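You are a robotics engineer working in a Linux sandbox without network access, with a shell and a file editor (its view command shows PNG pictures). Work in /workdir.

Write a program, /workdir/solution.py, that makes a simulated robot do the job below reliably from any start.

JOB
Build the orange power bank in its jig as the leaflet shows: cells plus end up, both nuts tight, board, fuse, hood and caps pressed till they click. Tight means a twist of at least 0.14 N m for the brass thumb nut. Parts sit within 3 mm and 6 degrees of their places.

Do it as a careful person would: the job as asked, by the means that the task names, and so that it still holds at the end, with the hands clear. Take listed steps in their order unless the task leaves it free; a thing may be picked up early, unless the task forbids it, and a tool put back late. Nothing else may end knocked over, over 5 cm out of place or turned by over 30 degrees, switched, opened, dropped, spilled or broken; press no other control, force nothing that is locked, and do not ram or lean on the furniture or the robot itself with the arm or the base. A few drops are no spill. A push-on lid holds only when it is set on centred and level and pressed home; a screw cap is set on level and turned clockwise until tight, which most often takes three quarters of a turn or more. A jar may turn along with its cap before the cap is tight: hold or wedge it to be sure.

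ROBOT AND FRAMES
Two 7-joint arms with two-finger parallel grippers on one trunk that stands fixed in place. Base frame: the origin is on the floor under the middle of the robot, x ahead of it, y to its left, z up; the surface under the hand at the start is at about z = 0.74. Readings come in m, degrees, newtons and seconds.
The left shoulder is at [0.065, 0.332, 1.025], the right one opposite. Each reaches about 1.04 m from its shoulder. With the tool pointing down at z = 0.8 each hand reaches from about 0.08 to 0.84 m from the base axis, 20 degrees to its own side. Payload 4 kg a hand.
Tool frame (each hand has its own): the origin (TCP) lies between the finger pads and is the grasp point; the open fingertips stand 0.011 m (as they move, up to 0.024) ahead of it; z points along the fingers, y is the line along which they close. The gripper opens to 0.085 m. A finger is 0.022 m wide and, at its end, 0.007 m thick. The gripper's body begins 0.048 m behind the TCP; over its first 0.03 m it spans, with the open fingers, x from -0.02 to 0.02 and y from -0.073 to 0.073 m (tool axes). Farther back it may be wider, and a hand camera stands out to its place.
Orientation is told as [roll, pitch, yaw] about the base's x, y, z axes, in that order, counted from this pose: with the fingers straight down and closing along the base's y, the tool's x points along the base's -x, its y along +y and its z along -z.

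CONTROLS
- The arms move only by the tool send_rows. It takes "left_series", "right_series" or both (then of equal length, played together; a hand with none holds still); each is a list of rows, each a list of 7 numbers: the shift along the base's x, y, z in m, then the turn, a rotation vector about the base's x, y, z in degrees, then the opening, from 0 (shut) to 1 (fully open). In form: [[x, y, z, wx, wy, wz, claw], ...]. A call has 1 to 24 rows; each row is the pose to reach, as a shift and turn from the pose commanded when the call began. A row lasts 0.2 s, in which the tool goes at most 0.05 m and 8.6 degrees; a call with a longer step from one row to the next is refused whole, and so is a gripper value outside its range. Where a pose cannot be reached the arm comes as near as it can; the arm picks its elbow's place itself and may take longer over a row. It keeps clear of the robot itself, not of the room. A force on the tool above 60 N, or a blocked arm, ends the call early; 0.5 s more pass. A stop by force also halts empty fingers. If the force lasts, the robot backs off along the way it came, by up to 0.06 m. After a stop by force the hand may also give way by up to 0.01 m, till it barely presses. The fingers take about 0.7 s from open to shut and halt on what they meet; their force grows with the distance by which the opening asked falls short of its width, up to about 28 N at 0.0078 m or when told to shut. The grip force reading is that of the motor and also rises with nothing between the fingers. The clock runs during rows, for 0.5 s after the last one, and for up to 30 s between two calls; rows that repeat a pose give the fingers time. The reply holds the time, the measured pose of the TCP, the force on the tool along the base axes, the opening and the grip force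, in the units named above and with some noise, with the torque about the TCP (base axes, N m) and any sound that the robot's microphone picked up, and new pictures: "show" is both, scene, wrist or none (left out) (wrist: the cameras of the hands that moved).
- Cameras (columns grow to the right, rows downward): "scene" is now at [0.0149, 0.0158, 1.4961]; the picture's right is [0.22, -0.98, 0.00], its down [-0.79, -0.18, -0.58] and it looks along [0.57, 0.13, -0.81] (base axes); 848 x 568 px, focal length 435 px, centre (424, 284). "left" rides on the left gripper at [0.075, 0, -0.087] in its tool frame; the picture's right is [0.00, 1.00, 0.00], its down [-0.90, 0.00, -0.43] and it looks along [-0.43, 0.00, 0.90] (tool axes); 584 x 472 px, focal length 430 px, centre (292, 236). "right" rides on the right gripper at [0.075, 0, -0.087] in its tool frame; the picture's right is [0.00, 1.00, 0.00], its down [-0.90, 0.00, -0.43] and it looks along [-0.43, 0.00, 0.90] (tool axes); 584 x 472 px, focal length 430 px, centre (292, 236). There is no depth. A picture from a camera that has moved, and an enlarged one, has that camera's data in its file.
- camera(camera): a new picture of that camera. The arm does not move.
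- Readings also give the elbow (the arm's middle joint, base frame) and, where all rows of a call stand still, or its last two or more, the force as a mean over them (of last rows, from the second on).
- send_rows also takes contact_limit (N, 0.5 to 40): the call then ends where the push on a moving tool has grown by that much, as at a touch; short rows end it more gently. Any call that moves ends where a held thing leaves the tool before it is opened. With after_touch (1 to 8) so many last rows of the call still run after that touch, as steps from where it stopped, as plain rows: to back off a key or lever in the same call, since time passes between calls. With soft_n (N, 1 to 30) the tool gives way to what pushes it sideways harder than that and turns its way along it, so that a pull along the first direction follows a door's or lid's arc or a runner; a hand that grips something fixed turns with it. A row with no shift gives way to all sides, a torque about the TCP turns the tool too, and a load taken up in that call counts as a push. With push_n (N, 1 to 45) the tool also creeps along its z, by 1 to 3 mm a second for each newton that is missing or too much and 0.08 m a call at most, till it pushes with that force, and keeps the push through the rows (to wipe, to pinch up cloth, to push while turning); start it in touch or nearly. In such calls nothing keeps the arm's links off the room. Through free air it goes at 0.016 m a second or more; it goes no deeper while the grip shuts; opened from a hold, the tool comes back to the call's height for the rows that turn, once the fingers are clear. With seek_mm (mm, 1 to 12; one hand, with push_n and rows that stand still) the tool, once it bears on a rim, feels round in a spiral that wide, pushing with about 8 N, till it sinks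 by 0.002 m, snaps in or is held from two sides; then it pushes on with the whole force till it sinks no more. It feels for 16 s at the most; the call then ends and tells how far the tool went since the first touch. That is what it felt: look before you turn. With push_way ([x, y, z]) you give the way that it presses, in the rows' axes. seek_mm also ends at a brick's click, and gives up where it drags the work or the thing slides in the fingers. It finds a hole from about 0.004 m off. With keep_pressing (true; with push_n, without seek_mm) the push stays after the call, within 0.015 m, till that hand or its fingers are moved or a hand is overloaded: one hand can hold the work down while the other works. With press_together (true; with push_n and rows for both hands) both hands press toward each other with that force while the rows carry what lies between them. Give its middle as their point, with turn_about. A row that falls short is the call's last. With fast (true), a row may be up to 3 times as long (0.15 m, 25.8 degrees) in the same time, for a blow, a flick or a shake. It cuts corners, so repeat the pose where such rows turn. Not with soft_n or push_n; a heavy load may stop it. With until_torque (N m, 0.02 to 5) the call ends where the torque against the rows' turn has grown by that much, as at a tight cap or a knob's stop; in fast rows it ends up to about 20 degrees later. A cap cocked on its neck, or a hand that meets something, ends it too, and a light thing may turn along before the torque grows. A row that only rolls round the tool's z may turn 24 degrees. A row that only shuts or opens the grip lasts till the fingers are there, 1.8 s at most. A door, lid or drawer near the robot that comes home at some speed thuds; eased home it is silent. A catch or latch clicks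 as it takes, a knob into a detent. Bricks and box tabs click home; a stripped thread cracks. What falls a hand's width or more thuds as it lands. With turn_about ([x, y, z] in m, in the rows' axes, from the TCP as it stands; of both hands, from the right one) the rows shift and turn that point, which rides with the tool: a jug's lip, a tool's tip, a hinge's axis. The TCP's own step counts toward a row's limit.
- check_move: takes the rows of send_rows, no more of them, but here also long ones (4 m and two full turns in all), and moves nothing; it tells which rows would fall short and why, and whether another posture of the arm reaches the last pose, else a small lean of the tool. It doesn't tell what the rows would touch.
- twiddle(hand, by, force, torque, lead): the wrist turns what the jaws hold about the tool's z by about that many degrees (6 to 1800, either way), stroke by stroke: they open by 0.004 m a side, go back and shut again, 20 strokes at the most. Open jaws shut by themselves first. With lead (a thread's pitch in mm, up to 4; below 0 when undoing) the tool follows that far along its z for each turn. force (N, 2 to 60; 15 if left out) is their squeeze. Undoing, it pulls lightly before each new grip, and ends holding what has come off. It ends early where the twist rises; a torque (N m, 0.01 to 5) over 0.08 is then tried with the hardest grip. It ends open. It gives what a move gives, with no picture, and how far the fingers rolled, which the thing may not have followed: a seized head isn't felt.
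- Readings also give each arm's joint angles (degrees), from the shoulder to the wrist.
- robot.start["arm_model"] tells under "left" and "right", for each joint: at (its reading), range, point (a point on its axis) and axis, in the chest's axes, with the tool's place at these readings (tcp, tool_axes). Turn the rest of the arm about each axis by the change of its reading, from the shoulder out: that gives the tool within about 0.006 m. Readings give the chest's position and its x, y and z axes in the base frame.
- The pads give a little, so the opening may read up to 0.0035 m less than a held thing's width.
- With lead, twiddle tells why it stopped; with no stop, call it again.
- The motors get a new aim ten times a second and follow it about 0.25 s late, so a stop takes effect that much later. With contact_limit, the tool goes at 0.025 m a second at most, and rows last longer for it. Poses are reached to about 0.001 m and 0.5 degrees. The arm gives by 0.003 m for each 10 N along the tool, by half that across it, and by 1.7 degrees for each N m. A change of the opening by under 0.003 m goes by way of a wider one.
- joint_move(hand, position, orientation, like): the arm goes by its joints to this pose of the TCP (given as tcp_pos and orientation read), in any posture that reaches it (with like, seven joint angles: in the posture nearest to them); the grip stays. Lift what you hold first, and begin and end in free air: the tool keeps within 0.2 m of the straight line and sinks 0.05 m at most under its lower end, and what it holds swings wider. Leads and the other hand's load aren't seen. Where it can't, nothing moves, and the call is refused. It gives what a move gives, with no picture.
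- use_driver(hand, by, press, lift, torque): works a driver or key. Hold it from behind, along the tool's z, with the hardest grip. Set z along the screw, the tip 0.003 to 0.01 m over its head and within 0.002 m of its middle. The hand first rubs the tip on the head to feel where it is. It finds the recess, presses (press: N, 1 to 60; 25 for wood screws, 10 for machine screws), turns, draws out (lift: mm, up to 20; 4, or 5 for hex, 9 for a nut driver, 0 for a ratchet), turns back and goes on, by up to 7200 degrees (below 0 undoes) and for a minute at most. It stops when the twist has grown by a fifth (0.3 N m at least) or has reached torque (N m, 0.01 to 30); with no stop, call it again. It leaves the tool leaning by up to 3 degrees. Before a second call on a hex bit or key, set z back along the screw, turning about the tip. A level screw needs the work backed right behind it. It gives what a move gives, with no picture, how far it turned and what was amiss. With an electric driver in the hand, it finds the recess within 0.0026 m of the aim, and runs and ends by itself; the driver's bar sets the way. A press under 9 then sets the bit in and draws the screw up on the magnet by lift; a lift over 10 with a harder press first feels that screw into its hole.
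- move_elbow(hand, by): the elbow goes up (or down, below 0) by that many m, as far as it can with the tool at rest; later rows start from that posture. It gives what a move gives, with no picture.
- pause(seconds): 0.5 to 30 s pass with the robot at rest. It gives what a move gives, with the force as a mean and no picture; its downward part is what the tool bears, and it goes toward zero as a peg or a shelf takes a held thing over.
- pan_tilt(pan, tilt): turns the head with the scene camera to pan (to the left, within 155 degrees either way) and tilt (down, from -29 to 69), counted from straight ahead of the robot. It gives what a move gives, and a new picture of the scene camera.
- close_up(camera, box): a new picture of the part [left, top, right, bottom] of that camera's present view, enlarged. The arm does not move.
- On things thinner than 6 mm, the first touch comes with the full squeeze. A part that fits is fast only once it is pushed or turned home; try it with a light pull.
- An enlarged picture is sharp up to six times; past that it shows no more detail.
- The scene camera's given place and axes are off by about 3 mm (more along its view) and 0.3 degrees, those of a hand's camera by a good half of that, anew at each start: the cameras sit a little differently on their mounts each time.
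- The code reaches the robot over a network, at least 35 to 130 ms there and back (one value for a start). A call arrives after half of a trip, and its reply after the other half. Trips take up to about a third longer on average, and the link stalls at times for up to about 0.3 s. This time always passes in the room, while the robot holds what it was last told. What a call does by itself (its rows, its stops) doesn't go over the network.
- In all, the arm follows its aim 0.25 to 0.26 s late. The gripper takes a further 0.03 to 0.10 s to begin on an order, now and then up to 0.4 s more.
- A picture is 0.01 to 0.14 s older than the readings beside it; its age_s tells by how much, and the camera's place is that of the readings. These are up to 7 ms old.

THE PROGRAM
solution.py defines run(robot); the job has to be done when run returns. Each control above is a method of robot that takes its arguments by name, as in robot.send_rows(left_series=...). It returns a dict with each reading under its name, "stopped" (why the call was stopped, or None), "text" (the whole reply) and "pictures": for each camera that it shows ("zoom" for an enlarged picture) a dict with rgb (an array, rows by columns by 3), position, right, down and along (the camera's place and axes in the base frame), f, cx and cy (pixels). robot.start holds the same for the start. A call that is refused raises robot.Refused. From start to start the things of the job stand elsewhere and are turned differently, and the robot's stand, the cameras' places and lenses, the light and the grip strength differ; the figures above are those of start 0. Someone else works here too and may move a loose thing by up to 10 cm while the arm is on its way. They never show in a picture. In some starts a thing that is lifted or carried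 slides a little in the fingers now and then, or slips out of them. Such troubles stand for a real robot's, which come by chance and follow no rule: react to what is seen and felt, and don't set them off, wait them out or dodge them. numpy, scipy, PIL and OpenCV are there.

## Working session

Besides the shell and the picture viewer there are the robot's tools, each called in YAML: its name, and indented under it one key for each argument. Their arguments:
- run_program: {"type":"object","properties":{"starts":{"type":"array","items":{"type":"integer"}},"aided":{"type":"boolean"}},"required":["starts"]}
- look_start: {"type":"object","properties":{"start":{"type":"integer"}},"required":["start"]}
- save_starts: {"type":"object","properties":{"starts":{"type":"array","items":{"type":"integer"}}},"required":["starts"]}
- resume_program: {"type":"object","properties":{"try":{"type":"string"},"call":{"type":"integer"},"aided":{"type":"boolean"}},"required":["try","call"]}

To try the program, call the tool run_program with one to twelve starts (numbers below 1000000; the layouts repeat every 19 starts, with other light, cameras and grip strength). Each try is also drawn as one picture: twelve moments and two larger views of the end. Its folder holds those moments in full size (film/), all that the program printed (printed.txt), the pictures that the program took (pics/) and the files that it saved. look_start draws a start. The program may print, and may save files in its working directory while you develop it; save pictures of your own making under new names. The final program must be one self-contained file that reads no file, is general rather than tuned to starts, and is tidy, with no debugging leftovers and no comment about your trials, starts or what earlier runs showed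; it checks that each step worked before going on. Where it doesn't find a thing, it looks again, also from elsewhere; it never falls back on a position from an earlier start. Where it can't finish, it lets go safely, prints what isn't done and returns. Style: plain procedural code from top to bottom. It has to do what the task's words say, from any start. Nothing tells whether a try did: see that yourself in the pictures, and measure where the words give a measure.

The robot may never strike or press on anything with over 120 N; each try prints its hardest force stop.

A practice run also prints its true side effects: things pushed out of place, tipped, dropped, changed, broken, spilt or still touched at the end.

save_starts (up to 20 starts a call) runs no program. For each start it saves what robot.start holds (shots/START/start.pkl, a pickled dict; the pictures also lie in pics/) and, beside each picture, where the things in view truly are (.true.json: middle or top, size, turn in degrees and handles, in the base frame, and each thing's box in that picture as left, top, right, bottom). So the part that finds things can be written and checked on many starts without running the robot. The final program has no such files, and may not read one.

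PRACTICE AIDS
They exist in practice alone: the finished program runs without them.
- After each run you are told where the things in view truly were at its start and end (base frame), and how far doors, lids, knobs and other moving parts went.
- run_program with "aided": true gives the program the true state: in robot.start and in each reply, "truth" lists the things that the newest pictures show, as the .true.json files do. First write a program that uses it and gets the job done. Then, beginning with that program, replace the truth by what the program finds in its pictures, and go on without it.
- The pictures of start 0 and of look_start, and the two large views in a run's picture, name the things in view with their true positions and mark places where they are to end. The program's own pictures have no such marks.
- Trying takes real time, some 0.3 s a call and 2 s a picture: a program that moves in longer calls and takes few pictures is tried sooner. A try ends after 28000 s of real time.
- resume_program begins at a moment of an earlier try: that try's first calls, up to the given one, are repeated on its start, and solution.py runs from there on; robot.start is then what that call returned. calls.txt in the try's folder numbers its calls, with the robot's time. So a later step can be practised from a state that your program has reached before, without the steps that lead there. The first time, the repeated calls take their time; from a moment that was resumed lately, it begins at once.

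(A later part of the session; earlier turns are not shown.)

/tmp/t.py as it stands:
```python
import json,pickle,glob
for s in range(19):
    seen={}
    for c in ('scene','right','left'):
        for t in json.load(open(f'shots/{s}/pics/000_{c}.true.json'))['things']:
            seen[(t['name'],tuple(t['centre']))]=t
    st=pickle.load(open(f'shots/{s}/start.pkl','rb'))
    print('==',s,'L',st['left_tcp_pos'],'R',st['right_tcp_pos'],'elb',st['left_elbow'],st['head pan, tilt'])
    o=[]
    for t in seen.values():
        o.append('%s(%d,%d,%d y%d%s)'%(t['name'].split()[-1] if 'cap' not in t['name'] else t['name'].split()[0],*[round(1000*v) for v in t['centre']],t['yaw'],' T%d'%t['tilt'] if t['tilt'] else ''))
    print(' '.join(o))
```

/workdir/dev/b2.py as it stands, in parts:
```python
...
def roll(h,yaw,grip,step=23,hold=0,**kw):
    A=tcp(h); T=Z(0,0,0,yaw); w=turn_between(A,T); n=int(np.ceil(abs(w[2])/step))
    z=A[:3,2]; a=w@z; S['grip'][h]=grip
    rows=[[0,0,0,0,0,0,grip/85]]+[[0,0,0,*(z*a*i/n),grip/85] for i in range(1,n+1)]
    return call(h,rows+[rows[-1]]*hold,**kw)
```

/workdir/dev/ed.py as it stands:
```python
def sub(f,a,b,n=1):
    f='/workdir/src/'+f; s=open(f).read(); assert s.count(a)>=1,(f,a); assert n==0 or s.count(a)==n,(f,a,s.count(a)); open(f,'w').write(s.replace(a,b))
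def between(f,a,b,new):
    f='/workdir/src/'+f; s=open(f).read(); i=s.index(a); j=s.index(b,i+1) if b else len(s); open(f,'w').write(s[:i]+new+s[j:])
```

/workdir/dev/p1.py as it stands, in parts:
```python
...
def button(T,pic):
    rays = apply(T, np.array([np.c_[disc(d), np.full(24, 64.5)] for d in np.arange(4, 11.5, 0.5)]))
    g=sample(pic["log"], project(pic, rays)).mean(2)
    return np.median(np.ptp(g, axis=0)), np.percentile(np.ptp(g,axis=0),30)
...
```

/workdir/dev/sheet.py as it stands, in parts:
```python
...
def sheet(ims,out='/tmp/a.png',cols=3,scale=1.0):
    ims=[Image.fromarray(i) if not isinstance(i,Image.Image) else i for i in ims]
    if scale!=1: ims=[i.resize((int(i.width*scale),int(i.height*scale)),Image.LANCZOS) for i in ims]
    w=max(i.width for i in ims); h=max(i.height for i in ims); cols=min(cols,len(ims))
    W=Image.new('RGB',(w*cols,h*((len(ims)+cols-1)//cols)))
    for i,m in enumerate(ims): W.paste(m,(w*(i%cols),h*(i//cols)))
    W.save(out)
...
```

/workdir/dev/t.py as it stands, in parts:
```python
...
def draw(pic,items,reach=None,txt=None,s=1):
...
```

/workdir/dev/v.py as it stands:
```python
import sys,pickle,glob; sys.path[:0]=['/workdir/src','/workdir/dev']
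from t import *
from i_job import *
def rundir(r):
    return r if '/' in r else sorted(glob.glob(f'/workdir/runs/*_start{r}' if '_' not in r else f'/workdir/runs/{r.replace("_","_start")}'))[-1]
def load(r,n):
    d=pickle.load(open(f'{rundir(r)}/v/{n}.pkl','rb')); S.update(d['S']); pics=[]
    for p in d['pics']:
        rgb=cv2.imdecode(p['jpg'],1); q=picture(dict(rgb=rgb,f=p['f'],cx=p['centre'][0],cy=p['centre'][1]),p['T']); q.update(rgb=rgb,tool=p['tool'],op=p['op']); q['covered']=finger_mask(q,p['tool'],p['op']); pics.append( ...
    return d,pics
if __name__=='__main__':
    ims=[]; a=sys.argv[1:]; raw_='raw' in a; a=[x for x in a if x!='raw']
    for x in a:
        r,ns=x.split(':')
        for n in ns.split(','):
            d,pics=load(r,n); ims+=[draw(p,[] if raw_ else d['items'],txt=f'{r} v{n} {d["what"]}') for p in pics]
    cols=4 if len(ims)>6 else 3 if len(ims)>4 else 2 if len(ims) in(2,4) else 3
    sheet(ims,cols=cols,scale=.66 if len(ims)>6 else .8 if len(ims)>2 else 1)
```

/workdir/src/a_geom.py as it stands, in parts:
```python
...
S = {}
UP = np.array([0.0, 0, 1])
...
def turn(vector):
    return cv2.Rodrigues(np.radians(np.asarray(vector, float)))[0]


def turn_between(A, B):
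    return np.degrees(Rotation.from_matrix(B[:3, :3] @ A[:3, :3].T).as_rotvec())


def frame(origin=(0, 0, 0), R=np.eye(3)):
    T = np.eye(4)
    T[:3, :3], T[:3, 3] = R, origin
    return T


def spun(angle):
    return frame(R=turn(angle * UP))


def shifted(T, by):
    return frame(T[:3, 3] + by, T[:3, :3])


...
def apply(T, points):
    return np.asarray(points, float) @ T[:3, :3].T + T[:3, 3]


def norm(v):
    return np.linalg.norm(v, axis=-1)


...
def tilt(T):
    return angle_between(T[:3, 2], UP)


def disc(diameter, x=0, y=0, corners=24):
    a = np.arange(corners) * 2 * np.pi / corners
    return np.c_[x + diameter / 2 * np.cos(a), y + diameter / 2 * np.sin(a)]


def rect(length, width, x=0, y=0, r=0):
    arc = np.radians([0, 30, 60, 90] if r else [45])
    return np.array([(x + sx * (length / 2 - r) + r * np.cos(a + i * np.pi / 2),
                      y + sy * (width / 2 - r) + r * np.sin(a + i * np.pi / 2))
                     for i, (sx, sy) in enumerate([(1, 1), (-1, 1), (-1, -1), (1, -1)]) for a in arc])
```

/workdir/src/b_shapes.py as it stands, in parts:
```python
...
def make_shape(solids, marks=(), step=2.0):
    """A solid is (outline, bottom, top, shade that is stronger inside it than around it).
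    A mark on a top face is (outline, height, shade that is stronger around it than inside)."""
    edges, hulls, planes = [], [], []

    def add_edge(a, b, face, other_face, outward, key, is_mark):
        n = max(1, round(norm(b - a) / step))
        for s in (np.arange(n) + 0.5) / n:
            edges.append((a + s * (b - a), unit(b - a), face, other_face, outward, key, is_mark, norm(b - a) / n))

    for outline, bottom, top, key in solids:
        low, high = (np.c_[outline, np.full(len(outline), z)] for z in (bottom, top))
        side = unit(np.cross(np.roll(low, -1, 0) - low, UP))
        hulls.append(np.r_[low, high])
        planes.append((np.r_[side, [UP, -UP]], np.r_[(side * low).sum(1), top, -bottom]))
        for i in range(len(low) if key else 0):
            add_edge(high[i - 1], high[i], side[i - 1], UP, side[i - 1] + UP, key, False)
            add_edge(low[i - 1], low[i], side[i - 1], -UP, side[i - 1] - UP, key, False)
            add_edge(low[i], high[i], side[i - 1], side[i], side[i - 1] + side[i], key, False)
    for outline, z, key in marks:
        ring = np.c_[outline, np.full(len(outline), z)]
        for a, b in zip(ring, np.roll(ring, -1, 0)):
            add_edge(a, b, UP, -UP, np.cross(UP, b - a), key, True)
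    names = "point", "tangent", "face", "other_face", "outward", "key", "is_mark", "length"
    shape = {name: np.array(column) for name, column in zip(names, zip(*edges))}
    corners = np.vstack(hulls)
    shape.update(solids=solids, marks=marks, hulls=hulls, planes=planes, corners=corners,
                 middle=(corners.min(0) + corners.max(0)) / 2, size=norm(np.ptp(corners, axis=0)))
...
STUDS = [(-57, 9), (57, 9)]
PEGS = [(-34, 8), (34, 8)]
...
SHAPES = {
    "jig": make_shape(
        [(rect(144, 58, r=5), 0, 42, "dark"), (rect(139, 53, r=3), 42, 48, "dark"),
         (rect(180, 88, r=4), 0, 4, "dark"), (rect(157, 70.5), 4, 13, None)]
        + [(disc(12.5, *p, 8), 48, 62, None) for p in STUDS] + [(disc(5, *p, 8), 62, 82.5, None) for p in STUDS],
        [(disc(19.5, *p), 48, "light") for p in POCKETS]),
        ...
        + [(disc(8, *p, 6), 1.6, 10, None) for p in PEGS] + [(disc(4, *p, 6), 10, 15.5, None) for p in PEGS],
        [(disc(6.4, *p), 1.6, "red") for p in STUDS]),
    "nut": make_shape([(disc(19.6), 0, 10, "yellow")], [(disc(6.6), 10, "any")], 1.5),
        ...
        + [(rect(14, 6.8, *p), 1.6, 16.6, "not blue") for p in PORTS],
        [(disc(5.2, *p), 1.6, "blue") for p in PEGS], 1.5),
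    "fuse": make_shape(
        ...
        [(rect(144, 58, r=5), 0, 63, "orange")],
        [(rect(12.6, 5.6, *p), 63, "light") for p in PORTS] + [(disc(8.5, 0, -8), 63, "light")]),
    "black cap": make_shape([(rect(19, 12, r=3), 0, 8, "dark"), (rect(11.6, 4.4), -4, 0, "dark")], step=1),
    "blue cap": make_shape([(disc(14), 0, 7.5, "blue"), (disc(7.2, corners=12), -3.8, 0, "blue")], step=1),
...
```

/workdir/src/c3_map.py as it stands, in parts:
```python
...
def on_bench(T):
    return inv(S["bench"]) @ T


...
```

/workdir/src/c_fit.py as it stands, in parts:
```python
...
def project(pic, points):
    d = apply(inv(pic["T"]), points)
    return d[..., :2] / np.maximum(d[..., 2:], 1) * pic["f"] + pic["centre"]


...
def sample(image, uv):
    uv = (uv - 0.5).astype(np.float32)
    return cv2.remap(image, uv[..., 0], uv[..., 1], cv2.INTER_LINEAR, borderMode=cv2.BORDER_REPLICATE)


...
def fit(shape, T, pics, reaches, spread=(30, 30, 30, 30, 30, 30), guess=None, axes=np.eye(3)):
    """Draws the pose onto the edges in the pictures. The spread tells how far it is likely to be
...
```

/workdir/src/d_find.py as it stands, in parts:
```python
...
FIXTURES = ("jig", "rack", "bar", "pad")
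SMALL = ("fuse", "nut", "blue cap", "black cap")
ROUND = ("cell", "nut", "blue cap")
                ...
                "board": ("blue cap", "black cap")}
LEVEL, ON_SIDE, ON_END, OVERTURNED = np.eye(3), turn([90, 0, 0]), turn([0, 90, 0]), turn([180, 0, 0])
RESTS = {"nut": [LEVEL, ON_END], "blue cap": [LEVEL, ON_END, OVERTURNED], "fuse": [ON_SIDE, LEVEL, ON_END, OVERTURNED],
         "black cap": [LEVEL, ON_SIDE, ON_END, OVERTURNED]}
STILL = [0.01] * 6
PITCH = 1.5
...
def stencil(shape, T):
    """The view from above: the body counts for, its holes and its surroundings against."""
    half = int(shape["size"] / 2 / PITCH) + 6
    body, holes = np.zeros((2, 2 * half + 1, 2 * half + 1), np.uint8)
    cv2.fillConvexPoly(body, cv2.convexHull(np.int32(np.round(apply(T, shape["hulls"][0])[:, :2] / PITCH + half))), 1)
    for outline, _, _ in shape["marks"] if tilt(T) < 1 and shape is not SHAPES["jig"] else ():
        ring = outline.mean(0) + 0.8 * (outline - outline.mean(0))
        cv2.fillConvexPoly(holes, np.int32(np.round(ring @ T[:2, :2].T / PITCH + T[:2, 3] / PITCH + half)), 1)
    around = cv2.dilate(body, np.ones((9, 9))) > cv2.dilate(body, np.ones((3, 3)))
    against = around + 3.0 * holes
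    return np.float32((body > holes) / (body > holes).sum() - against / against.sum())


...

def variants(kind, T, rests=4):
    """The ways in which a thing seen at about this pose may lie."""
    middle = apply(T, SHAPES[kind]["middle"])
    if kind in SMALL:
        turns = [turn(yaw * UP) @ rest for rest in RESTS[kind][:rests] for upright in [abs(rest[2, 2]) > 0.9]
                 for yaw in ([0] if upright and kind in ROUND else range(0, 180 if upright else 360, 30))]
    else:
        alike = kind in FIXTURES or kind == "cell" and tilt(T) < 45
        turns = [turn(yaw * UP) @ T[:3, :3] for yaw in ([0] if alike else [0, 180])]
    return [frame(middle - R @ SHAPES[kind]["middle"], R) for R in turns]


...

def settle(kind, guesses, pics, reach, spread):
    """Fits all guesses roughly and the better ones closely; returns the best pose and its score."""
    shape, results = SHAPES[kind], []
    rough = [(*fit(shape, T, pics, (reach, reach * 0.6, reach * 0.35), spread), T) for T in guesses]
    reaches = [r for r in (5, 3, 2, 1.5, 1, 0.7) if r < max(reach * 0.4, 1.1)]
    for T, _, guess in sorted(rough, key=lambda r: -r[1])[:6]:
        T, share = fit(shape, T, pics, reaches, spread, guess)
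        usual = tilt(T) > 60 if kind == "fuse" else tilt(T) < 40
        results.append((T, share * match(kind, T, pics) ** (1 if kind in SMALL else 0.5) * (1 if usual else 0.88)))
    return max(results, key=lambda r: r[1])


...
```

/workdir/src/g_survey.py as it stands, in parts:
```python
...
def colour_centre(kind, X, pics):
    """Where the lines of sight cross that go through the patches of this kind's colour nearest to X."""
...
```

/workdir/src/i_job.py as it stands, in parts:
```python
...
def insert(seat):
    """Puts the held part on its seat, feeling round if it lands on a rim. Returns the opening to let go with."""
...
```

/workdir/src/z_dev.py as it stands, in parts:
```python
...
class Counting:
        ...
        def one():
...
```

```bash
cd /workdir/dev; for s in 39 40 45 47 41 43; do echo == $s; grep -a "data\|!!\|cal \|refused\|==== \|elbow room" ../runs/033_start$s/log.txt | cut -c1-150; done
```

```text
== 39
56 #23 cal left 0.94 [589.7 205.  740.1] [ 0.7  1.7  3.4 -0.1  0.  -0. ]
100 #43 cal right 0.93 [589.8 205.1 740.2] [ 0.3 -0.2  3.1  0.  -0.  -0.1]
206 #103   elbow room 116 [-21.6, 36.9, -2.1, 92.9, -24.1, 63.5, 131.8]
206 #103 !! Trouble: the left arm was stopped: stopped (left hand): the arm was blocked; the commanded pose is now the measured one.
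246 #125   elbow room 85 [-18.6, 62.7, -6.9, 94.1, -42.8, 94.9, 159.5]
248 #126   elbow room 76 [-21.1, 58.0, -11.2, 95.5, -42.0, 95.3, 154.6]
289 #152 !! Trouble: the fingers did not get hold of the spacer.
345 #185 ==== step 0 cell cpu 53
398 #216   data v13 board  [-139.6  -78.5   13.3] yaw -23.0 tilt 12.5
431 #234   data v14 spacer  [ 116.3 -103.9    5.7] yaw -0.8 tilt 0.0
459 #251   data v15 hood  [ 221.3 -207.5   30. ] yaw 141.9 tilt 0.3
459 #251 !! Cut short.
== 40
56 #23 cal left 0.94 [589.9 205.  739.8] [ 0.1  1.4  2.1 -0.1 -0.   0. ]
107 #44 cal right 0.92 [590.1 205.  739.8] [ 0.8  2.2  0.5 -0.1  0.   0. ]
474 #251 ==== step 0 cell cpu 66
541 #286   data v17 board  [-264.8 -275.6   18.1] yaw 178.4 tilt 28.7
577 #306   data v18 spacer  [184.5 -21.4  11.8] yaw -152.4 tilt 6.5
577 #306 !! Cut short.
== 45
54 #23 cal left 0.93 [589.9 255.1 739.8] [-0.2 -2.6 -0.7  0.1 -0.   0.1]
102 #44 cal right 0.92 [590.  255.3 739.6] [ 0.4  0.3  1.2 -0.1  0.  -0. ]
262 #135   swing refused left 0 [-0.2, 14.7, 7.2, 115.8, -2.1, 49.4, 15.3] [-19.4  54.6   0.   92.8 -42.3 106.7 158.5] [406.4 366.7 918.3] [389.9 234.
274 #138   elbow room 89 [-26.2, 63.8, -10.9, 90.8, -36.2, 96.8, 156.8]
276 #139   elbow room 77 [-29.0, 59.9, -15.7, 91.9, -35.2, 97.4, 151.9]
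376 #203 !! Trouble: the spacer slipped out of the left hand.
436 #235 ==== step 0 cell cpu 65
498 #267   data v17 board  [-251.8 -195.9    7.8] yaw 57.0 tilt 1.7
535 #287   data v18 plate  [ 137.2 -303.6    8.9] yaw -124.1 tilt 0.7
569 #307   data v19 spacer  [ -59.8 -271.1    5.2] yaw -168.5 tilt 0.3
596 #324   data v20 hood  [  84.6 -266.    31.8] yaw 35.7 tilt 2.6
596 #324 !! Cut short.
== 47
54 #23 cal left 0.95 [539.9 254.8 739.7] [-0.9 -1.   0.5  0.  -0.   0.1]
100 #44 cal right 0.91 [540.  255.2 739.3] [-0.3  1.  -1.8 -0.1 -0.1 -0. ]
200 #103   elbow room 120 [-32.3, 37.8, -7.9, 113.6, -37.2, 19.3, -30.9]
203 #105   elbow room 112 [-31.6, 40.8, -8.0, 112.2, -37.3, 17.7, -30.6]
403 #216 ==== step 0 cell cpu 56
459 #245   data v14 board  [ -53.4 -205.7   10.2] yaw 144.4 tilt 2.2
493 #265   data v15 plate  [ -56.9 -262.4    9.3] yaw 12.1 tilt 4.1
520 #284   data v16 spacer  [ 200.6 -154.9    5.2] yaw -31.0 tilt 0.2
550 #302   data v17 hood  [ 106.3 -237.    29.9] yaw 35.2 tilt 0.2
550 #302 !! Cut short.
== 41
54 #23 cal left 0.94 [540.  155.2 739.8] [-0.4  1.2  0.4 -0.1 -0.  -0. ]
100 #43 cal right 0.92 [539.9 155.  739.9] [ 0.5  0.6  1.5 -0.   0.  -0. ]
195 #92   elbow room 103 [-10.8, 38.9, -18.6, 88.0, 13.4, 55.2, -96.3]
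332 #170 !! Trouble: the spacer slipped out of the left hand.
395 #203 ==== step 0 cell cpu 58
456 #234   data v14 board  [-266.3 -227.3    8.6] yaw 46.8 tilt 2.3
500 #254   data v15 spacer  [ 192.5 -143.3    5.8] yaw -37.5 tilt 0.3
529 #272   data v16 hood  [ 102.6 -231.8   29. ] yaw 20.5 tilt 1.2
529 #272 !! Cut short.
== 43
55 #23 cal left 0.94 [590.  155.1 740. ] [-0.5 -1.5 -1.2  0.  -0.  -0.1]
98 #44 cal right 0.92 [589.8 155.  739.7] [ 0.2 -0.4  1.   0.   0.  -0. ]
135 #70   elbow room 123 [-7.7, 32.9, -0.9, 78.5, 0.0, 63.2, 6.9]
275 #140   elbow room 86 [-10.7, 62.1, -3.5, 96.0, -49.4, 94.1, 161.1]
407 #210 ==== step 0 cell cpu 57
466 #242   data v14 board  [-224.6 -206.     9.9] yaw 31.2 tilt 4.1
502 #260   data v15 plate  [ 123.6 -325.5    8.9] yaw -79.1 tilt 3.3
536 #280   data v16 spacer  [ 200.7 -154.7    5.7] yaw -27.8 tilt 0.3
570 #296   data v17 hood  [  86.9 -220.3   32.6] yaw -143.7 tilt 1.7
570 #296 !! Cut short.
```

```bash
cd /workdir/dev; python - <<'E'
from v import *
ims=[]
for r,n in [('033_39',13),('033_40',17),('033_40',18),('033_45',18),('033_47',15),('033_47',17),('033_41',16),('033_43',17)]:
    d,pics=load(r,n); ims+=[draw(p,[],txt=f'{r} v{n}') for p in pics[:4:2]]
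sheet(ims,cols=4,scale=.62)
E
cp /tmp/a.png /tmp/b.png; grep -a "stock" ../runs/033_start40/log.txt | tail -4 | cut -c1-60;  grep -a "stock" ../runs/033_start41/log.txt | tail -4 | cut -c1-60; sed -n '/^19[0-9] /,/^21[0-9] /p' ../runs/033_start39/log.txt | cut -c1-200 | head -20;  grep -a -B6 -A1 "get hold" ../runs/033_start39/log.txt | cut -c1-200
```

```text
248 #120 stock v4 hood [155 135  31] 0.66; plate [  61 -130 
313 #156 stock v7 hood [155 135  31] 0.66; spacer [232 -73  
425 #225 stock v13 hood [155 135  31] 0.66; blue cap [ 44 10
490 #262 stock v16 blue cap [ 44 100   6] 0.51; black cap [9
232 #115 stock v4 hood [183 130  31] 0.82; plate [ -43 -183 
298 #149 stock v7 hood [183 130  31] 0.82; spacer [ 217 -113
349 #180 stock v10 hood [183 130  31] 0.82; black cap [-52  
416 #212 stock v13 black cap [-52  79   5] 0.69; blue cap [8
194 #94   hover v3 board 0.89 [-166.4   32.1   17.5] yaw -5.2 tilt 0.0
200 #100   got [0.1 0.3 0.1] 7.0
206 #103   > the left forearm leant on something, up to 32 N | stopped (left hand): the arm was blocked; the commanded pose is now the measured one
206 #103   elbow room 116 [-21.6, 36.9, -2.1, 92.9, -24.1, 63.5, 131.8]
206 #103 !! Trouble: the left arm was stopped: stopped (left hand): the arm was blocked; the commanded pose is now the measured one.
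210 #104   > the left forearm leant on something, up to 10 N | heard: thud
262 #137 stock v6 hood [230 101  32] 0.72; spacer [185 -81   6] 0.57; black cap [  5 160   6] 0.63; nut [117 115   6] 0.57; blue cap [105  73   5] 0.56; black cap [127  -5   6] 0.55; fuse [233 -21   3
281 #145   inspect v7 spacer 0.69 [184.7 -81.    5.6] yaw -1.2 tilt 0.2
281 #145 plan spacer direct 0.2 None
281 #145 pick left spacer cost 0.2 lean 0 open 59
285 #149   hover v8 spacer 0.96 [184.7 -81.    5.5] yaw -1.2 tilt 0.0
288 #151   short [-0.1 -0.1  7. ] 59.1
289 #152 !! Trouble: the fingers did not get hold of the spacer.
303 #163 stock v9 hood [230 101  32] 0.72; spacer [185 -81   6] 0.57; black cap [  5 160   6] 0.63; nut [117 115   6] 0.57; blue cap [105  73   5] 0.56; black cap [127  -5   6] 0.55; fuse [233 -21   3
```

View /tmp/b.png

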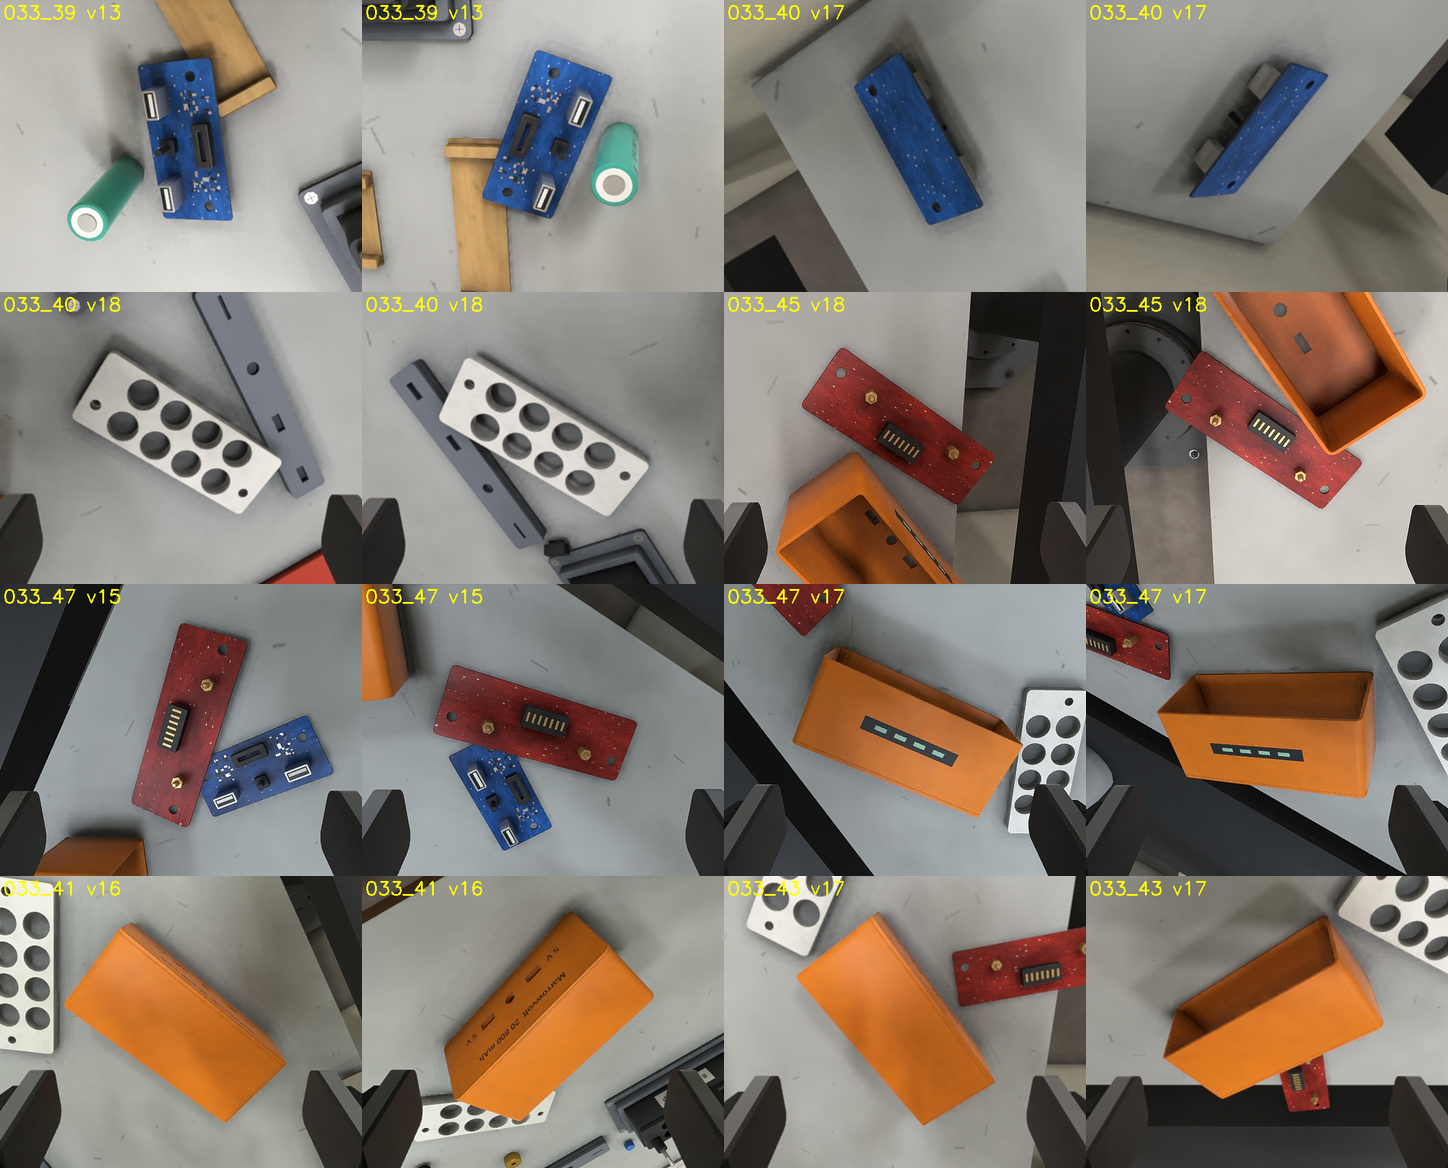

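```bash
cd /workdir/dev; python v.py 033_39:7,8; sed -n '/^28[0-9] /,/^34[0-9] /p' ../runs/033_start39/log.txt | cut -c1-300 | head -20; grep -a "^stock\| stock" ../runs/033_start39/log.txt | head -1 | cut -c1-400
```

```text
281 #145   inspect v7 spacer 0.69 [184.7 -81.    5.6] yaw -1.2 tilt 0.2
281 #145 plan spacer direct 0.2 None
281 #145 pick left spacer cost 0.2 lean 0 open 59
285 #149   hover v8 spacer 0.96 [184.7 -81.    5.5] yaw -1.2 tilt 0.0
288 #151   short [-0.1 -0.1  7. ] 59.1
289 #152 !! Trouble: the fingers did not get hold of the spacer.
303 #163 stock v9 hood [230 101  32] 0.72; spacer [185 -81   6] 0.57; black cap [  5 160   6] 0.63; nut [117 115   6] 0.57; blue cap [105  73   5] 0.56; black cap [127  -5   6] 0.55; fuse [233 -21   3] 0.43; nut [-46 148   6] 0.32; board [-140  -78   13] 0.49 missing {'plate': 1}
317 #171   inspect v10 hood 0.88 [230.6 101.5  31. ] yaw -11.5 tilt 0.6
317 #171 plan hood direct 5.9 None
317 #171 pick left hood cost 5.9 lean 40 open 68
324 #175   hover v11 hood 0.75 [230.6 101.3  31.5] yaw -11.5 tilt 0.0
332 #180   got [-0.6 -0.5 -0.2] 57.8
345 #185 dropped hood
149 #81 stock v1 hood [230 101  32] 0.72; plate [  30 -121    8] 0.64; board [-167   32   18] 0.65; spacer [185 -81   6] 0.57; black cap [  5 160   6] 0.63; nut [117 115   6] 0.57; blue cap [105  73   5] 0.56; black cap [127  -5   6] 0.55; fuse [233 -21   3] 0.43; nut [-46 148   6] 0.32 missing {}
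```

View /tmp/a.png

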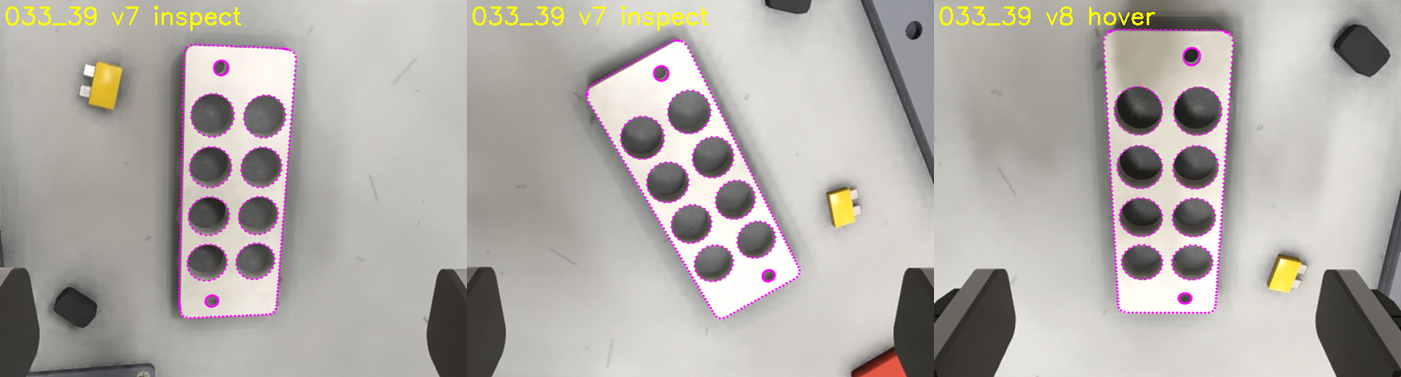

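```bash
cd /workdir/dev; cat > /tmp/e2.py <<'E'
import sys; sys.path.insert(0,'/workdir/dev')
from ed import *
sub('a_geom.py','''def turn_between(''','''LEVEL, ON_SIDE, ON_END, OVERTURNED = np.eye(3), turn([90, 0, 0]), turn([0, 90, 0]), turn([180, 0, 0])


def turn_between(''')
sub('d_find.py','''LEVEL, ON_SIDE, ON_END, OVERTURNED = np.eye(3), turn([90, 0, 0]), turn([0, 90, 0]), turn([180, 0, 0])
''','')
sub('b_shapes.py','''    A mark on a top face is (outline, height, shade that is stronger around it than inside)."""''','''    A mark is (outline, height, shade that is stronger around it than inside), and for a face other
    than the top one also the turn that takes it there."""''')
between('b_shapes.py','    for outline, z, key in marks:','    names = ','''    for outline, z, key, *face in marks:
        R = face[0] if face else LEVEL
        ring = np.c_[outline, np.full(len(outline), z)] @ R.T
        for a, b in zip(ring, np.roll(ring, -1, 0)):
            add_edge(a, b, R[:, 2], -R[:, 2], np.cross(R[:, 2], b - a), key, True)
''')
sub('b_shapes.py','''[(disc(6.4, *p), 1.6, "red") for p in STUDS]),''','''[(disc(6.4, *p), 1.6, "red") for p in STUDS] + [(disc(6.4, x, -y), 0, "red", OVERTURNED) for x, y in STUDS]),''')
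sub('b_shapes.py','''[(disc(5.2, *p), 1.6, "blue") for p in PEGS], 1.5),''','''[(disc(5.2, *p), 1.6, "blue") for p in PEGS] + [(disc(5.2, x, -y), 0, "blue", OVERTURNED) for x, y in PEGS], 1.5),''')
sub('b_shapes.py','''[(disc(8.5, 0, -8), 63, "light")]),''','''[(disc(8.5, 0, -8), 63, "light")]
        + [(rect(70, 10, 0, 30), 29, "orange", ON_SIDE), (rect(140, 54, r=3), 0, "light", OVERTURNED)]),''')
between('d_find.py','''    for outline, _, _ in shape["marks"] if''','''        ring = outline''','''    marks = shape["marks"] if tilt(T) < 1 and shape is not SHAPES["jig"] else ()
    for outline in (mark[0] for mark in marks if len(mark) == 3):
''')
between('d_find.py','RESTS = ','STILL =','''# The ways in which a part may come to rest, the usual ones first.
RESTS = {"nut": [LEVEL, ON_END], "blue cap": [LEVEL, ON_END, OVERTURNED], "fuse": [ON_SIDE, LEVEL, ON_END, OVERTURNED],
         "black cap": [LEVEL, ON_SIDE, ON_END, OVERTURNED], "cell": [LEVEL, ON_END, turn([0, 45, 0])],
         "spacer": [LEVEL, ON_SIDE], "plate": [LEVEL, turn([200, 0, 0])], "board": [LEVEL, turn([207, 0, 0]), turn([115, 0, 0])],
         "hood": [LEVEL, ON_SIDE, ON_SIDE.T, OVERTURNED, ON_END, ON_END.T]}
''')
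between('d_find.py','def variants(','def settle(','''def all_ways(kind, X, rests=None):
    """The poses in which a part whose middle is at X may have come to rest."""
    turns = []
    for rest in RESTS[kind][:rests]:
        span = 360 if abs(rest[2, 2]) < 0.99 else 1 if kind in ROUND else 180 if kind in SMALL else 360
        turns += [turn(yaw * UP) @ rest for yaw in range(0, span, 30 if kind in SMALL else 15)]
    return [frame(X - R @ SHAPES[kind]["middle"], R) for R in turns]


def variants(kind, T, rests=None):
    """The poses that a thing may have which, seen from afar, seems to have this one."""
    middle = apply(T, SHAPES[kind]["middle"])
    if kind in SMALL:
        return all_ways(kind, middle, rests)
    return [T] if kind in FIXTURES + ("cell",) else [T, frame(middle) @ spun(180) @ shifted(T, -middle)]


def levelled(kind, T, pics):
    """Sets a thing down on the bench, or at least level, unless the pictures speak against that."""
    shape = SHAPES[kind]
    axis, middle = np.abs(T[2, :3]).argmax(), apply(T, shape["middle"])
    lean = np.degrees(np.cross(T[:3, axis] * np.sign(T[2, axis]), UP))
    flat = frame(middle, turn(lean)) @ shifted(T, -middle)
    rise = apply(on_bench(flat), shape["corners"])[:, 2].min()
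    share = fit(shape, T, pics, [0.7], STILL)[1]
    options = [(shifted(flat, -rise * UP), 0.2)] * int(rise < (1.5 if kind == "cell" else 3.5)) + [(flat, 2)]
    for guess, leeway in options if norm(lean) < 16 else ():
        P = fit(shape, guess, pics, (1.5, 1, 0.7), (2, 2, leeway, 0.01, 0.01, 10))[0]
        if fit(shape, P, pics, [0.7], STILL)[1] > 0.8 * share:
            T = P
            break
    return shifted(T, -min(apply(on_bench(T), shape["corners"])[:, 2].min(), 0) * UP)


def shows_plus(T, pic):
    """Tells whether the end that is on top in this pose of a cell bears the plus pole's button."""
    rings = apply(T, [np.c_[disc(diameter), np.full(24, 64.5)] for diameter in np.arange(4, 11.5, 0.5)])
    return np.median(np.ptp(sample(pic["log"], project(pic, rings)).mean(2), axis=0)) > 0.09


''')
E
python /tmp/e2.py; cat > p2.py <<'E'
from v import *
import re
def wide(kind,X,pics):
    X=colour_centre(kind,X,pics); shape=SHAPES[kind]; out=[]
    for rests in RESTS[kind]:
        keep=RESTS[kind]; RESTS[kind]=[rests]
        out.append(settle(kind,all_ways(kind,X),pics,14,(20,20,20,20,20,20))); RESTS[kind]=keep
    return X,out
ims=[]
for r in sys.argv[1:]:
    for l in open(rundir('033_'+r)+'/log.txt',errors='ignore'):
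        m=re.search(r'data v(\d+) (\w+)',l)
        if not m: continue
        d,pics=load('033_'+r,m[1]); k,T=d['items'][0]; t0=time.time()
        s0=settle(k,variants(k,T),pics[:2],8,(10,10,5,6,6,20))[1]
        X,out=wide(k,apply(T,SHAPES[k]['middle']),pics); B=max(out,key=lambda o:o[1])[0]
        print(r,m[1],k,f'{s0:.2f} |',' '.join(f'{s:.2f}(t{tilt(P):.0f})' for P,s in out),'dX',(apply(B,SHAPES[k]['middle'])-X).round(),f'{time.time()-t0:.0f}s',flush=True)
E
export OMP_NUM_THREADS=1 OPENBLAS_NUM_THREADS=1; (python p2.py 39 40 45 > /tmp/o1 2>&1 & python p2.py 47 41 43 > /tmp/o2 2>&1; wait); cat /tmp/o1 /tmp/o2
```

```text
39 13 board 0.58 | 0.62(t15) 0.56(t164) 0.16(t117) dX [-2.  1. 14.] 11s
39 14 spacer 0.67 | 0.61(t0) 0.21(t89) dX [ 0. -0.  6.] 7s
39 15 hood 0.53 | 0.55(t0) 0.31(t95) 0.26(t96) 0.58(t180) 0.09(t89) 0.10(t91) dX [ -2.  -2. -10.] 21s
40 17 board 0.50 | 0.47(t29) 0.63(t151) 0.39(t143) dX [ 3.  1. -3.] 11s
40 18 spacer 0.68 | 0.66(t7) 0.26(t72) dX [-1.  3. -0.] 6s
45 17 board 0.74 | 0.71(t1) 0.63(t178) 0.22(t137) dX [-1.  1. 15.] 9s
45 18 plate 0.78 | 0.67(t0) 0.64(t179) dX [-0.  2. 20.] 6s
45 19 spacer 0.45 | 0.44(t0) 0.15(t93) dX [ -4. -10. -10.] 6s
45 20 hood 0.26 | 0.55(t1) 0.32(t94) 0.28(t87) 0.62(t180) 0.13(t92) 0.13(t92) dX [ 5. -1.  6.] 20s
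47 14 board 0.70 | 0.60(t1) 0.49(t178) 0.20(t120) dX [-3. -2. 13.] 11s
47 15 plate 0.79 | 0.73(t4) 0.71(t176) dX [-1.  1. 19.] 7s
47 16 spacer 0.61 | 0.33(t0) 0.12(t86) dX [  1.   8. -15.] 7s
47 17 hood 0.54 | 0.38(t3) 0.62(t91) 0.58(t89) 0.32(t176) 0.10(t89) 0.10(t91) dX [-1.  1. -2.] 21s
41 14 board 0.68 | 0.65(t1) 0.53(t177) 0.20(t127) dX [-2.  2. 13.] 10s
41 15 spacer 0.55 | 0.18(t18) 0.10(t96) dX [ -4.   3. -21.] 6s
41 16 hood 0.35 | 0.39(t1) 0.69(t91) 0.50(t91) 0.33(t176) 0.15(t96) 0.15(t86) dX [0. 2. 1.] 19s
43 14 board 0.22 | 0.61(t1) 0.52(t178) 0.21(t123) dX [-0.  1. 15.] 10s
43 15 plate 0.74 | 0.67(t1) 0.63(t178) dX [ 2. -1. 19.] 7s
43 16 spacer 0.65 | 0.61(t0) 0.20(t85) dX [0. 1. 4.] 6s
43 17 hood 0.48 | 0.35(t3) 0.64(t90) 0.49(t90) 0.26(t176) 0.09(t87) 0.08(t95) dX [-1.  1. -4.] 18s
```

```bash
cd /workdir/dev; grep -a "stock" ../runs/033_start40/log.txt | cut -c1-30 | tr '\n' ';'; grep -a "stock" ../runs/033_start41/log.txt | cut -c1-30 | tr '\n' ';'; python - <<'E'
from v import *
ims=[]
for r,n in [('033_40',13),('033_40',16),('033_41',10)]:
    d,pics=load(r,n); ims+=[draw(p,d['items'],txt=f'{r} v{n}') for p in pics[:3]]
d,pics=load('033_39',15); ims+=[draw(p,[],txt='39 v15') for p in pics[:3]]
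sheet(ims,cols=4,scale=.62)
E
```

```text
164 #86 stock v1 hood [155 135;248 #120 stock v4 hood [155 13;313 #156 stock v7 hood [155 13;425 #225 stock v13 hood [155 1;490 #262 stock v16 blue cap [ ;154 #82 stock v1 hood [183 130;232 #115 stock v4 hood [183 13;298 #149 stock v7 hood [183 13;349 #180 stock v10 hood [183 1;416 #212 stock v13 black cap [;
```

View /tmp/a.png

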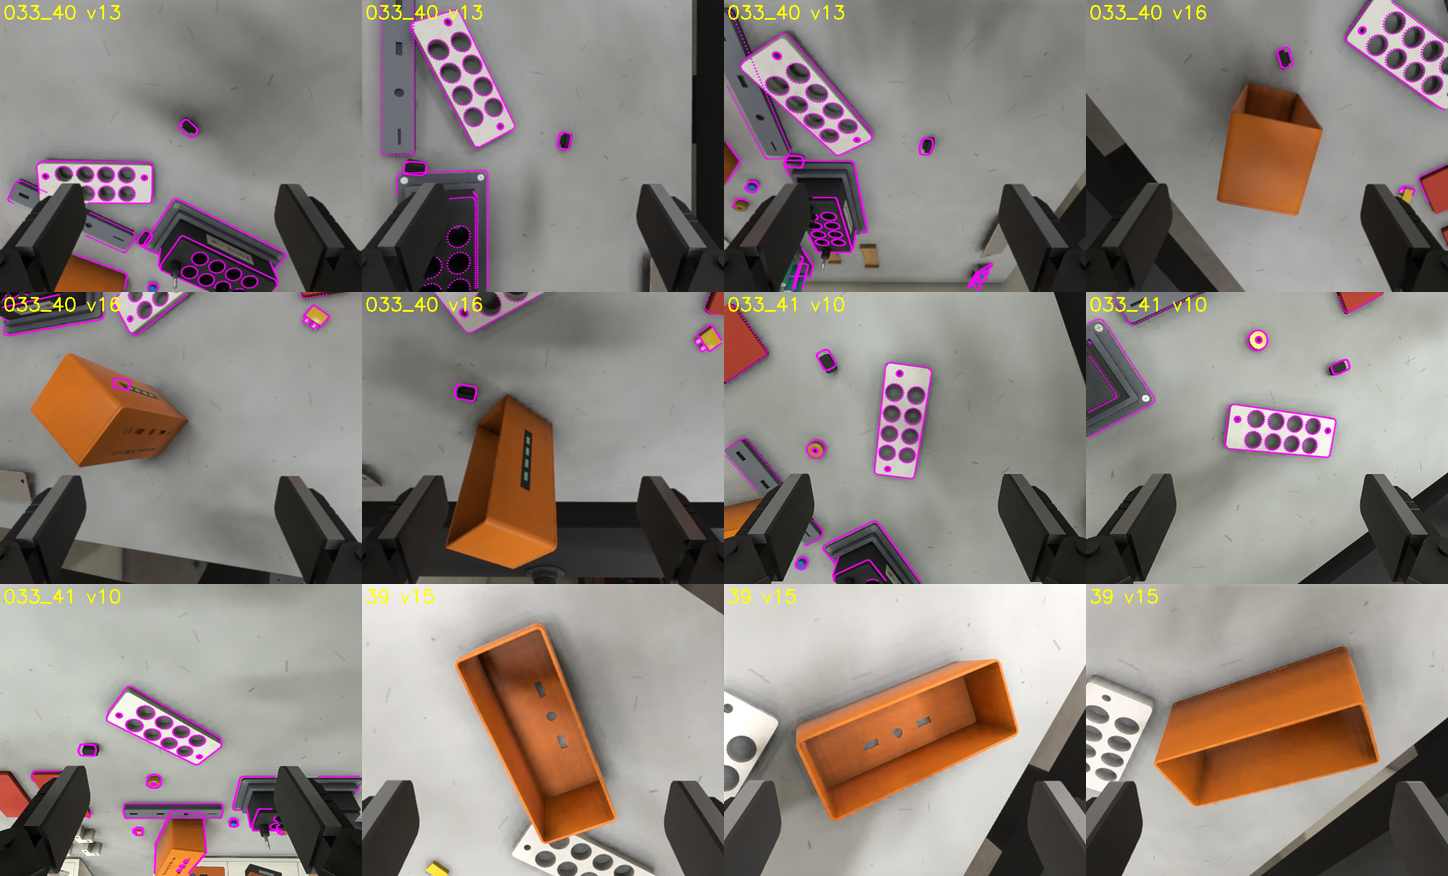

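```bash
cd /workdir/dev; python - <<'E'
from v import *
ims=[]
for r,n in [('033_40',7),('033_41',7)]:
    d,pics=load(r,n); ims+=[draw(p,d['items'],txt=f'{r} v{n}') for p in pics[:3]]
sheet(ims,cols=3,scale=.9)
E
grep -a "stock v7" ../runs/033_start40/log.txt ../runs/033_start41/log.txt | cut -c1-420
```

```text
../runs/033_start40/log.txt:313 #156 stock v7 hood [155 135  31] 0.66; spacer [232 -73   6] 0.53; blue cap [ 44 100   6] 0.51; black cap [95 27  5] 0.47; fuse [343 -82   4] 0.43; nut [-62  63   6] 0.40; nut [ -5 137   5] 0.39; black cap [196 -85  16] 0.32; board [-265 -276   18] 0.47 missing {'cell': 1, 'plate': 1}
../runs/033_start41/log.txt:298 #149 stock v7 hood [183 130  31] 0.82; spacer [ 217 -113    5] 0.60; black cap [-52  79   5] 0.69; blue cap [84 82  6] 0.53; nut [215 -39   5] 0.49; black cap [ 293 -111    6] 0.48; nut [-11 113   4] 0.47; fuse [258 126   2] 0.43; board [-266 -227    9] 0.60 missing {'plate': 1}
```

View /tmp/a.png

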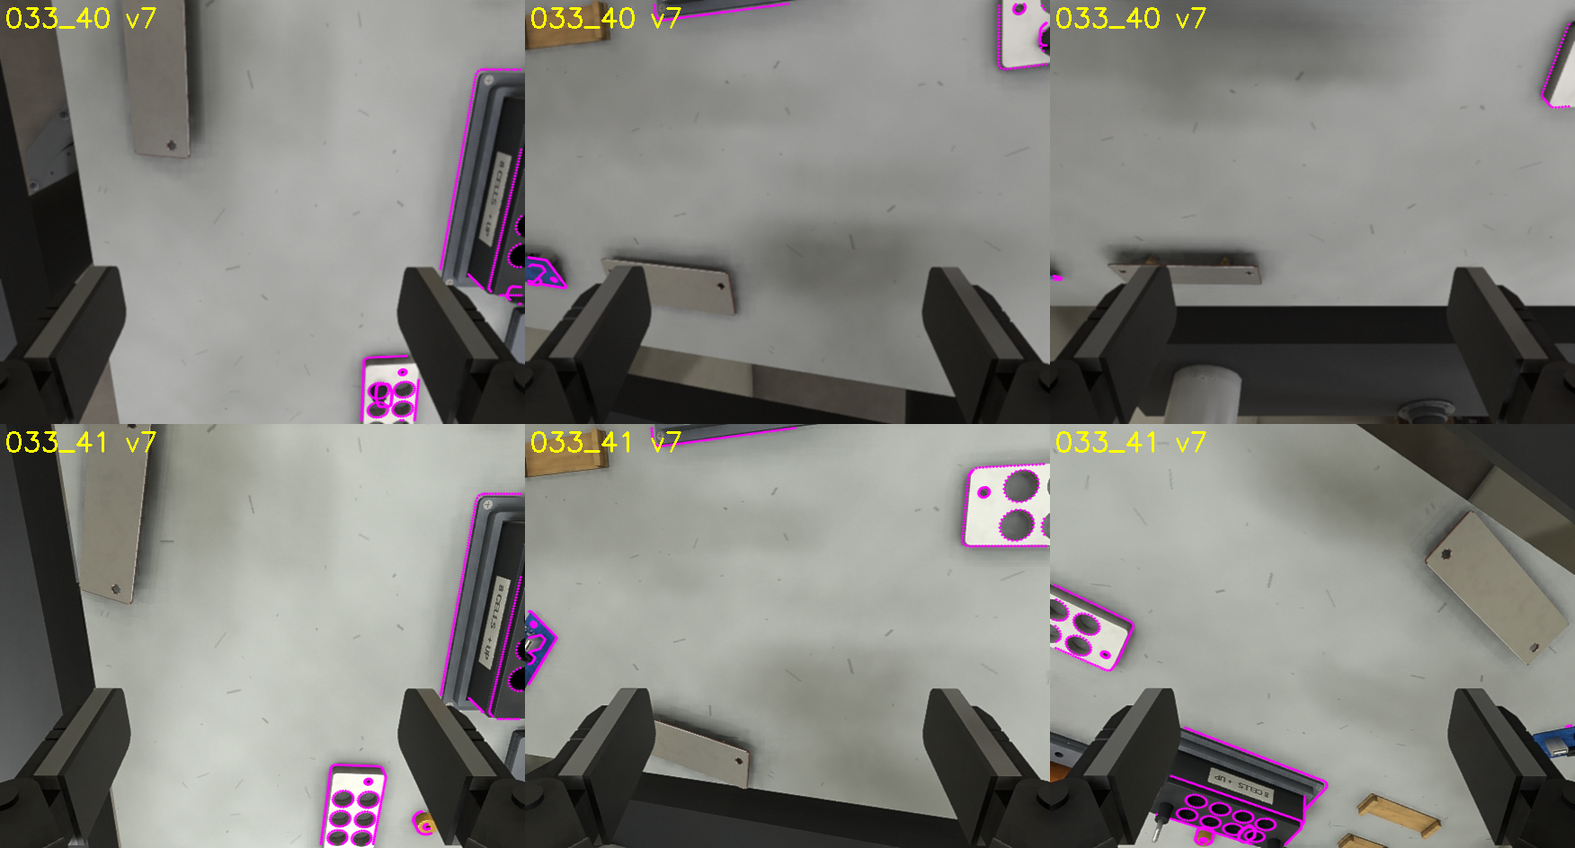

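```bash
cd /workdir/dev; python - <<'E'
from v import *
def tint(pic):
    log = pic["log"] - S["ground"]
    pixels = log[::4, ::4][~pic["covered"][::4, ::4]]
    bare = (np.ptp(pixels, axis=1) < 0.08) & (np.abs(pixels.mean(1)) < 0.3)
    log -= np.median(pixels[bare], 0) if bare.mean() > 0.1 else 0
    red, green = log[..., 0] - log[..., 1], log[..., 1] - log[..., 2]
    return np.dstack([log.mean(2), np.hypot(red, green), (np.degrees(np.arctan2(green, red)) + 30) % 360])
for r,pts in [('033_40',[[(178,90),(390,200)],[(175,318),(340,270)],[(160,305),(200,40)]]),('033_41',[[(125,100),(300,290)],[(190,360),(360,290)],[(500,180),(280,90)]])]:
    d,pics=load(r,7)
    for p,q in zip(pics,pts):
        t=tint(p); print(r,[ (np.percentile(t[y-5:y+5,x-8:x+8].reshape(-1,3),[10,90],axis=0).T.round(2).tolist()) for x,y in q])
E
```

```text
033_40 [[[-0.42, -0.4], [0.05, 0.06], [76.23, 88.21]], [[0.06, 0.07], [0.0, 0.01], [150.44, 314.98]]]
033_40 [[[-0.24, -0.23], [0.06, 0.07], [81.79, 89.86]], [[-0.28, -0.21], [0.02, 0.03], [98.64, 128.64]]]
033_40 [[[-0.38, -0.36], [0.04, 0.05], [73.94, 86.36]], [[-0.35, -0.32], [0.01, 0.02], [94.94, 148.84]]]
033_41 [[[-0.4, -0.38], [0.07, 0.08], [82.28, 89.18]], [[0.04, 0.05], [0.0, 0.01], [222.09, 327.73]]]
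033_41 [[[-0.29, -0.28], [0.05, 0.05], [70.27, 83.69]], [[-0.16, -0.14], [0.01, 0.02], [89.67, 121.08]]]
033_41 [[[-0.24, -0.22], [0.08, 0.09], [83.02, 93.21]], [[-0.16, -0.12], [0.01, 0.02], [76.51, 121.55]]]
```

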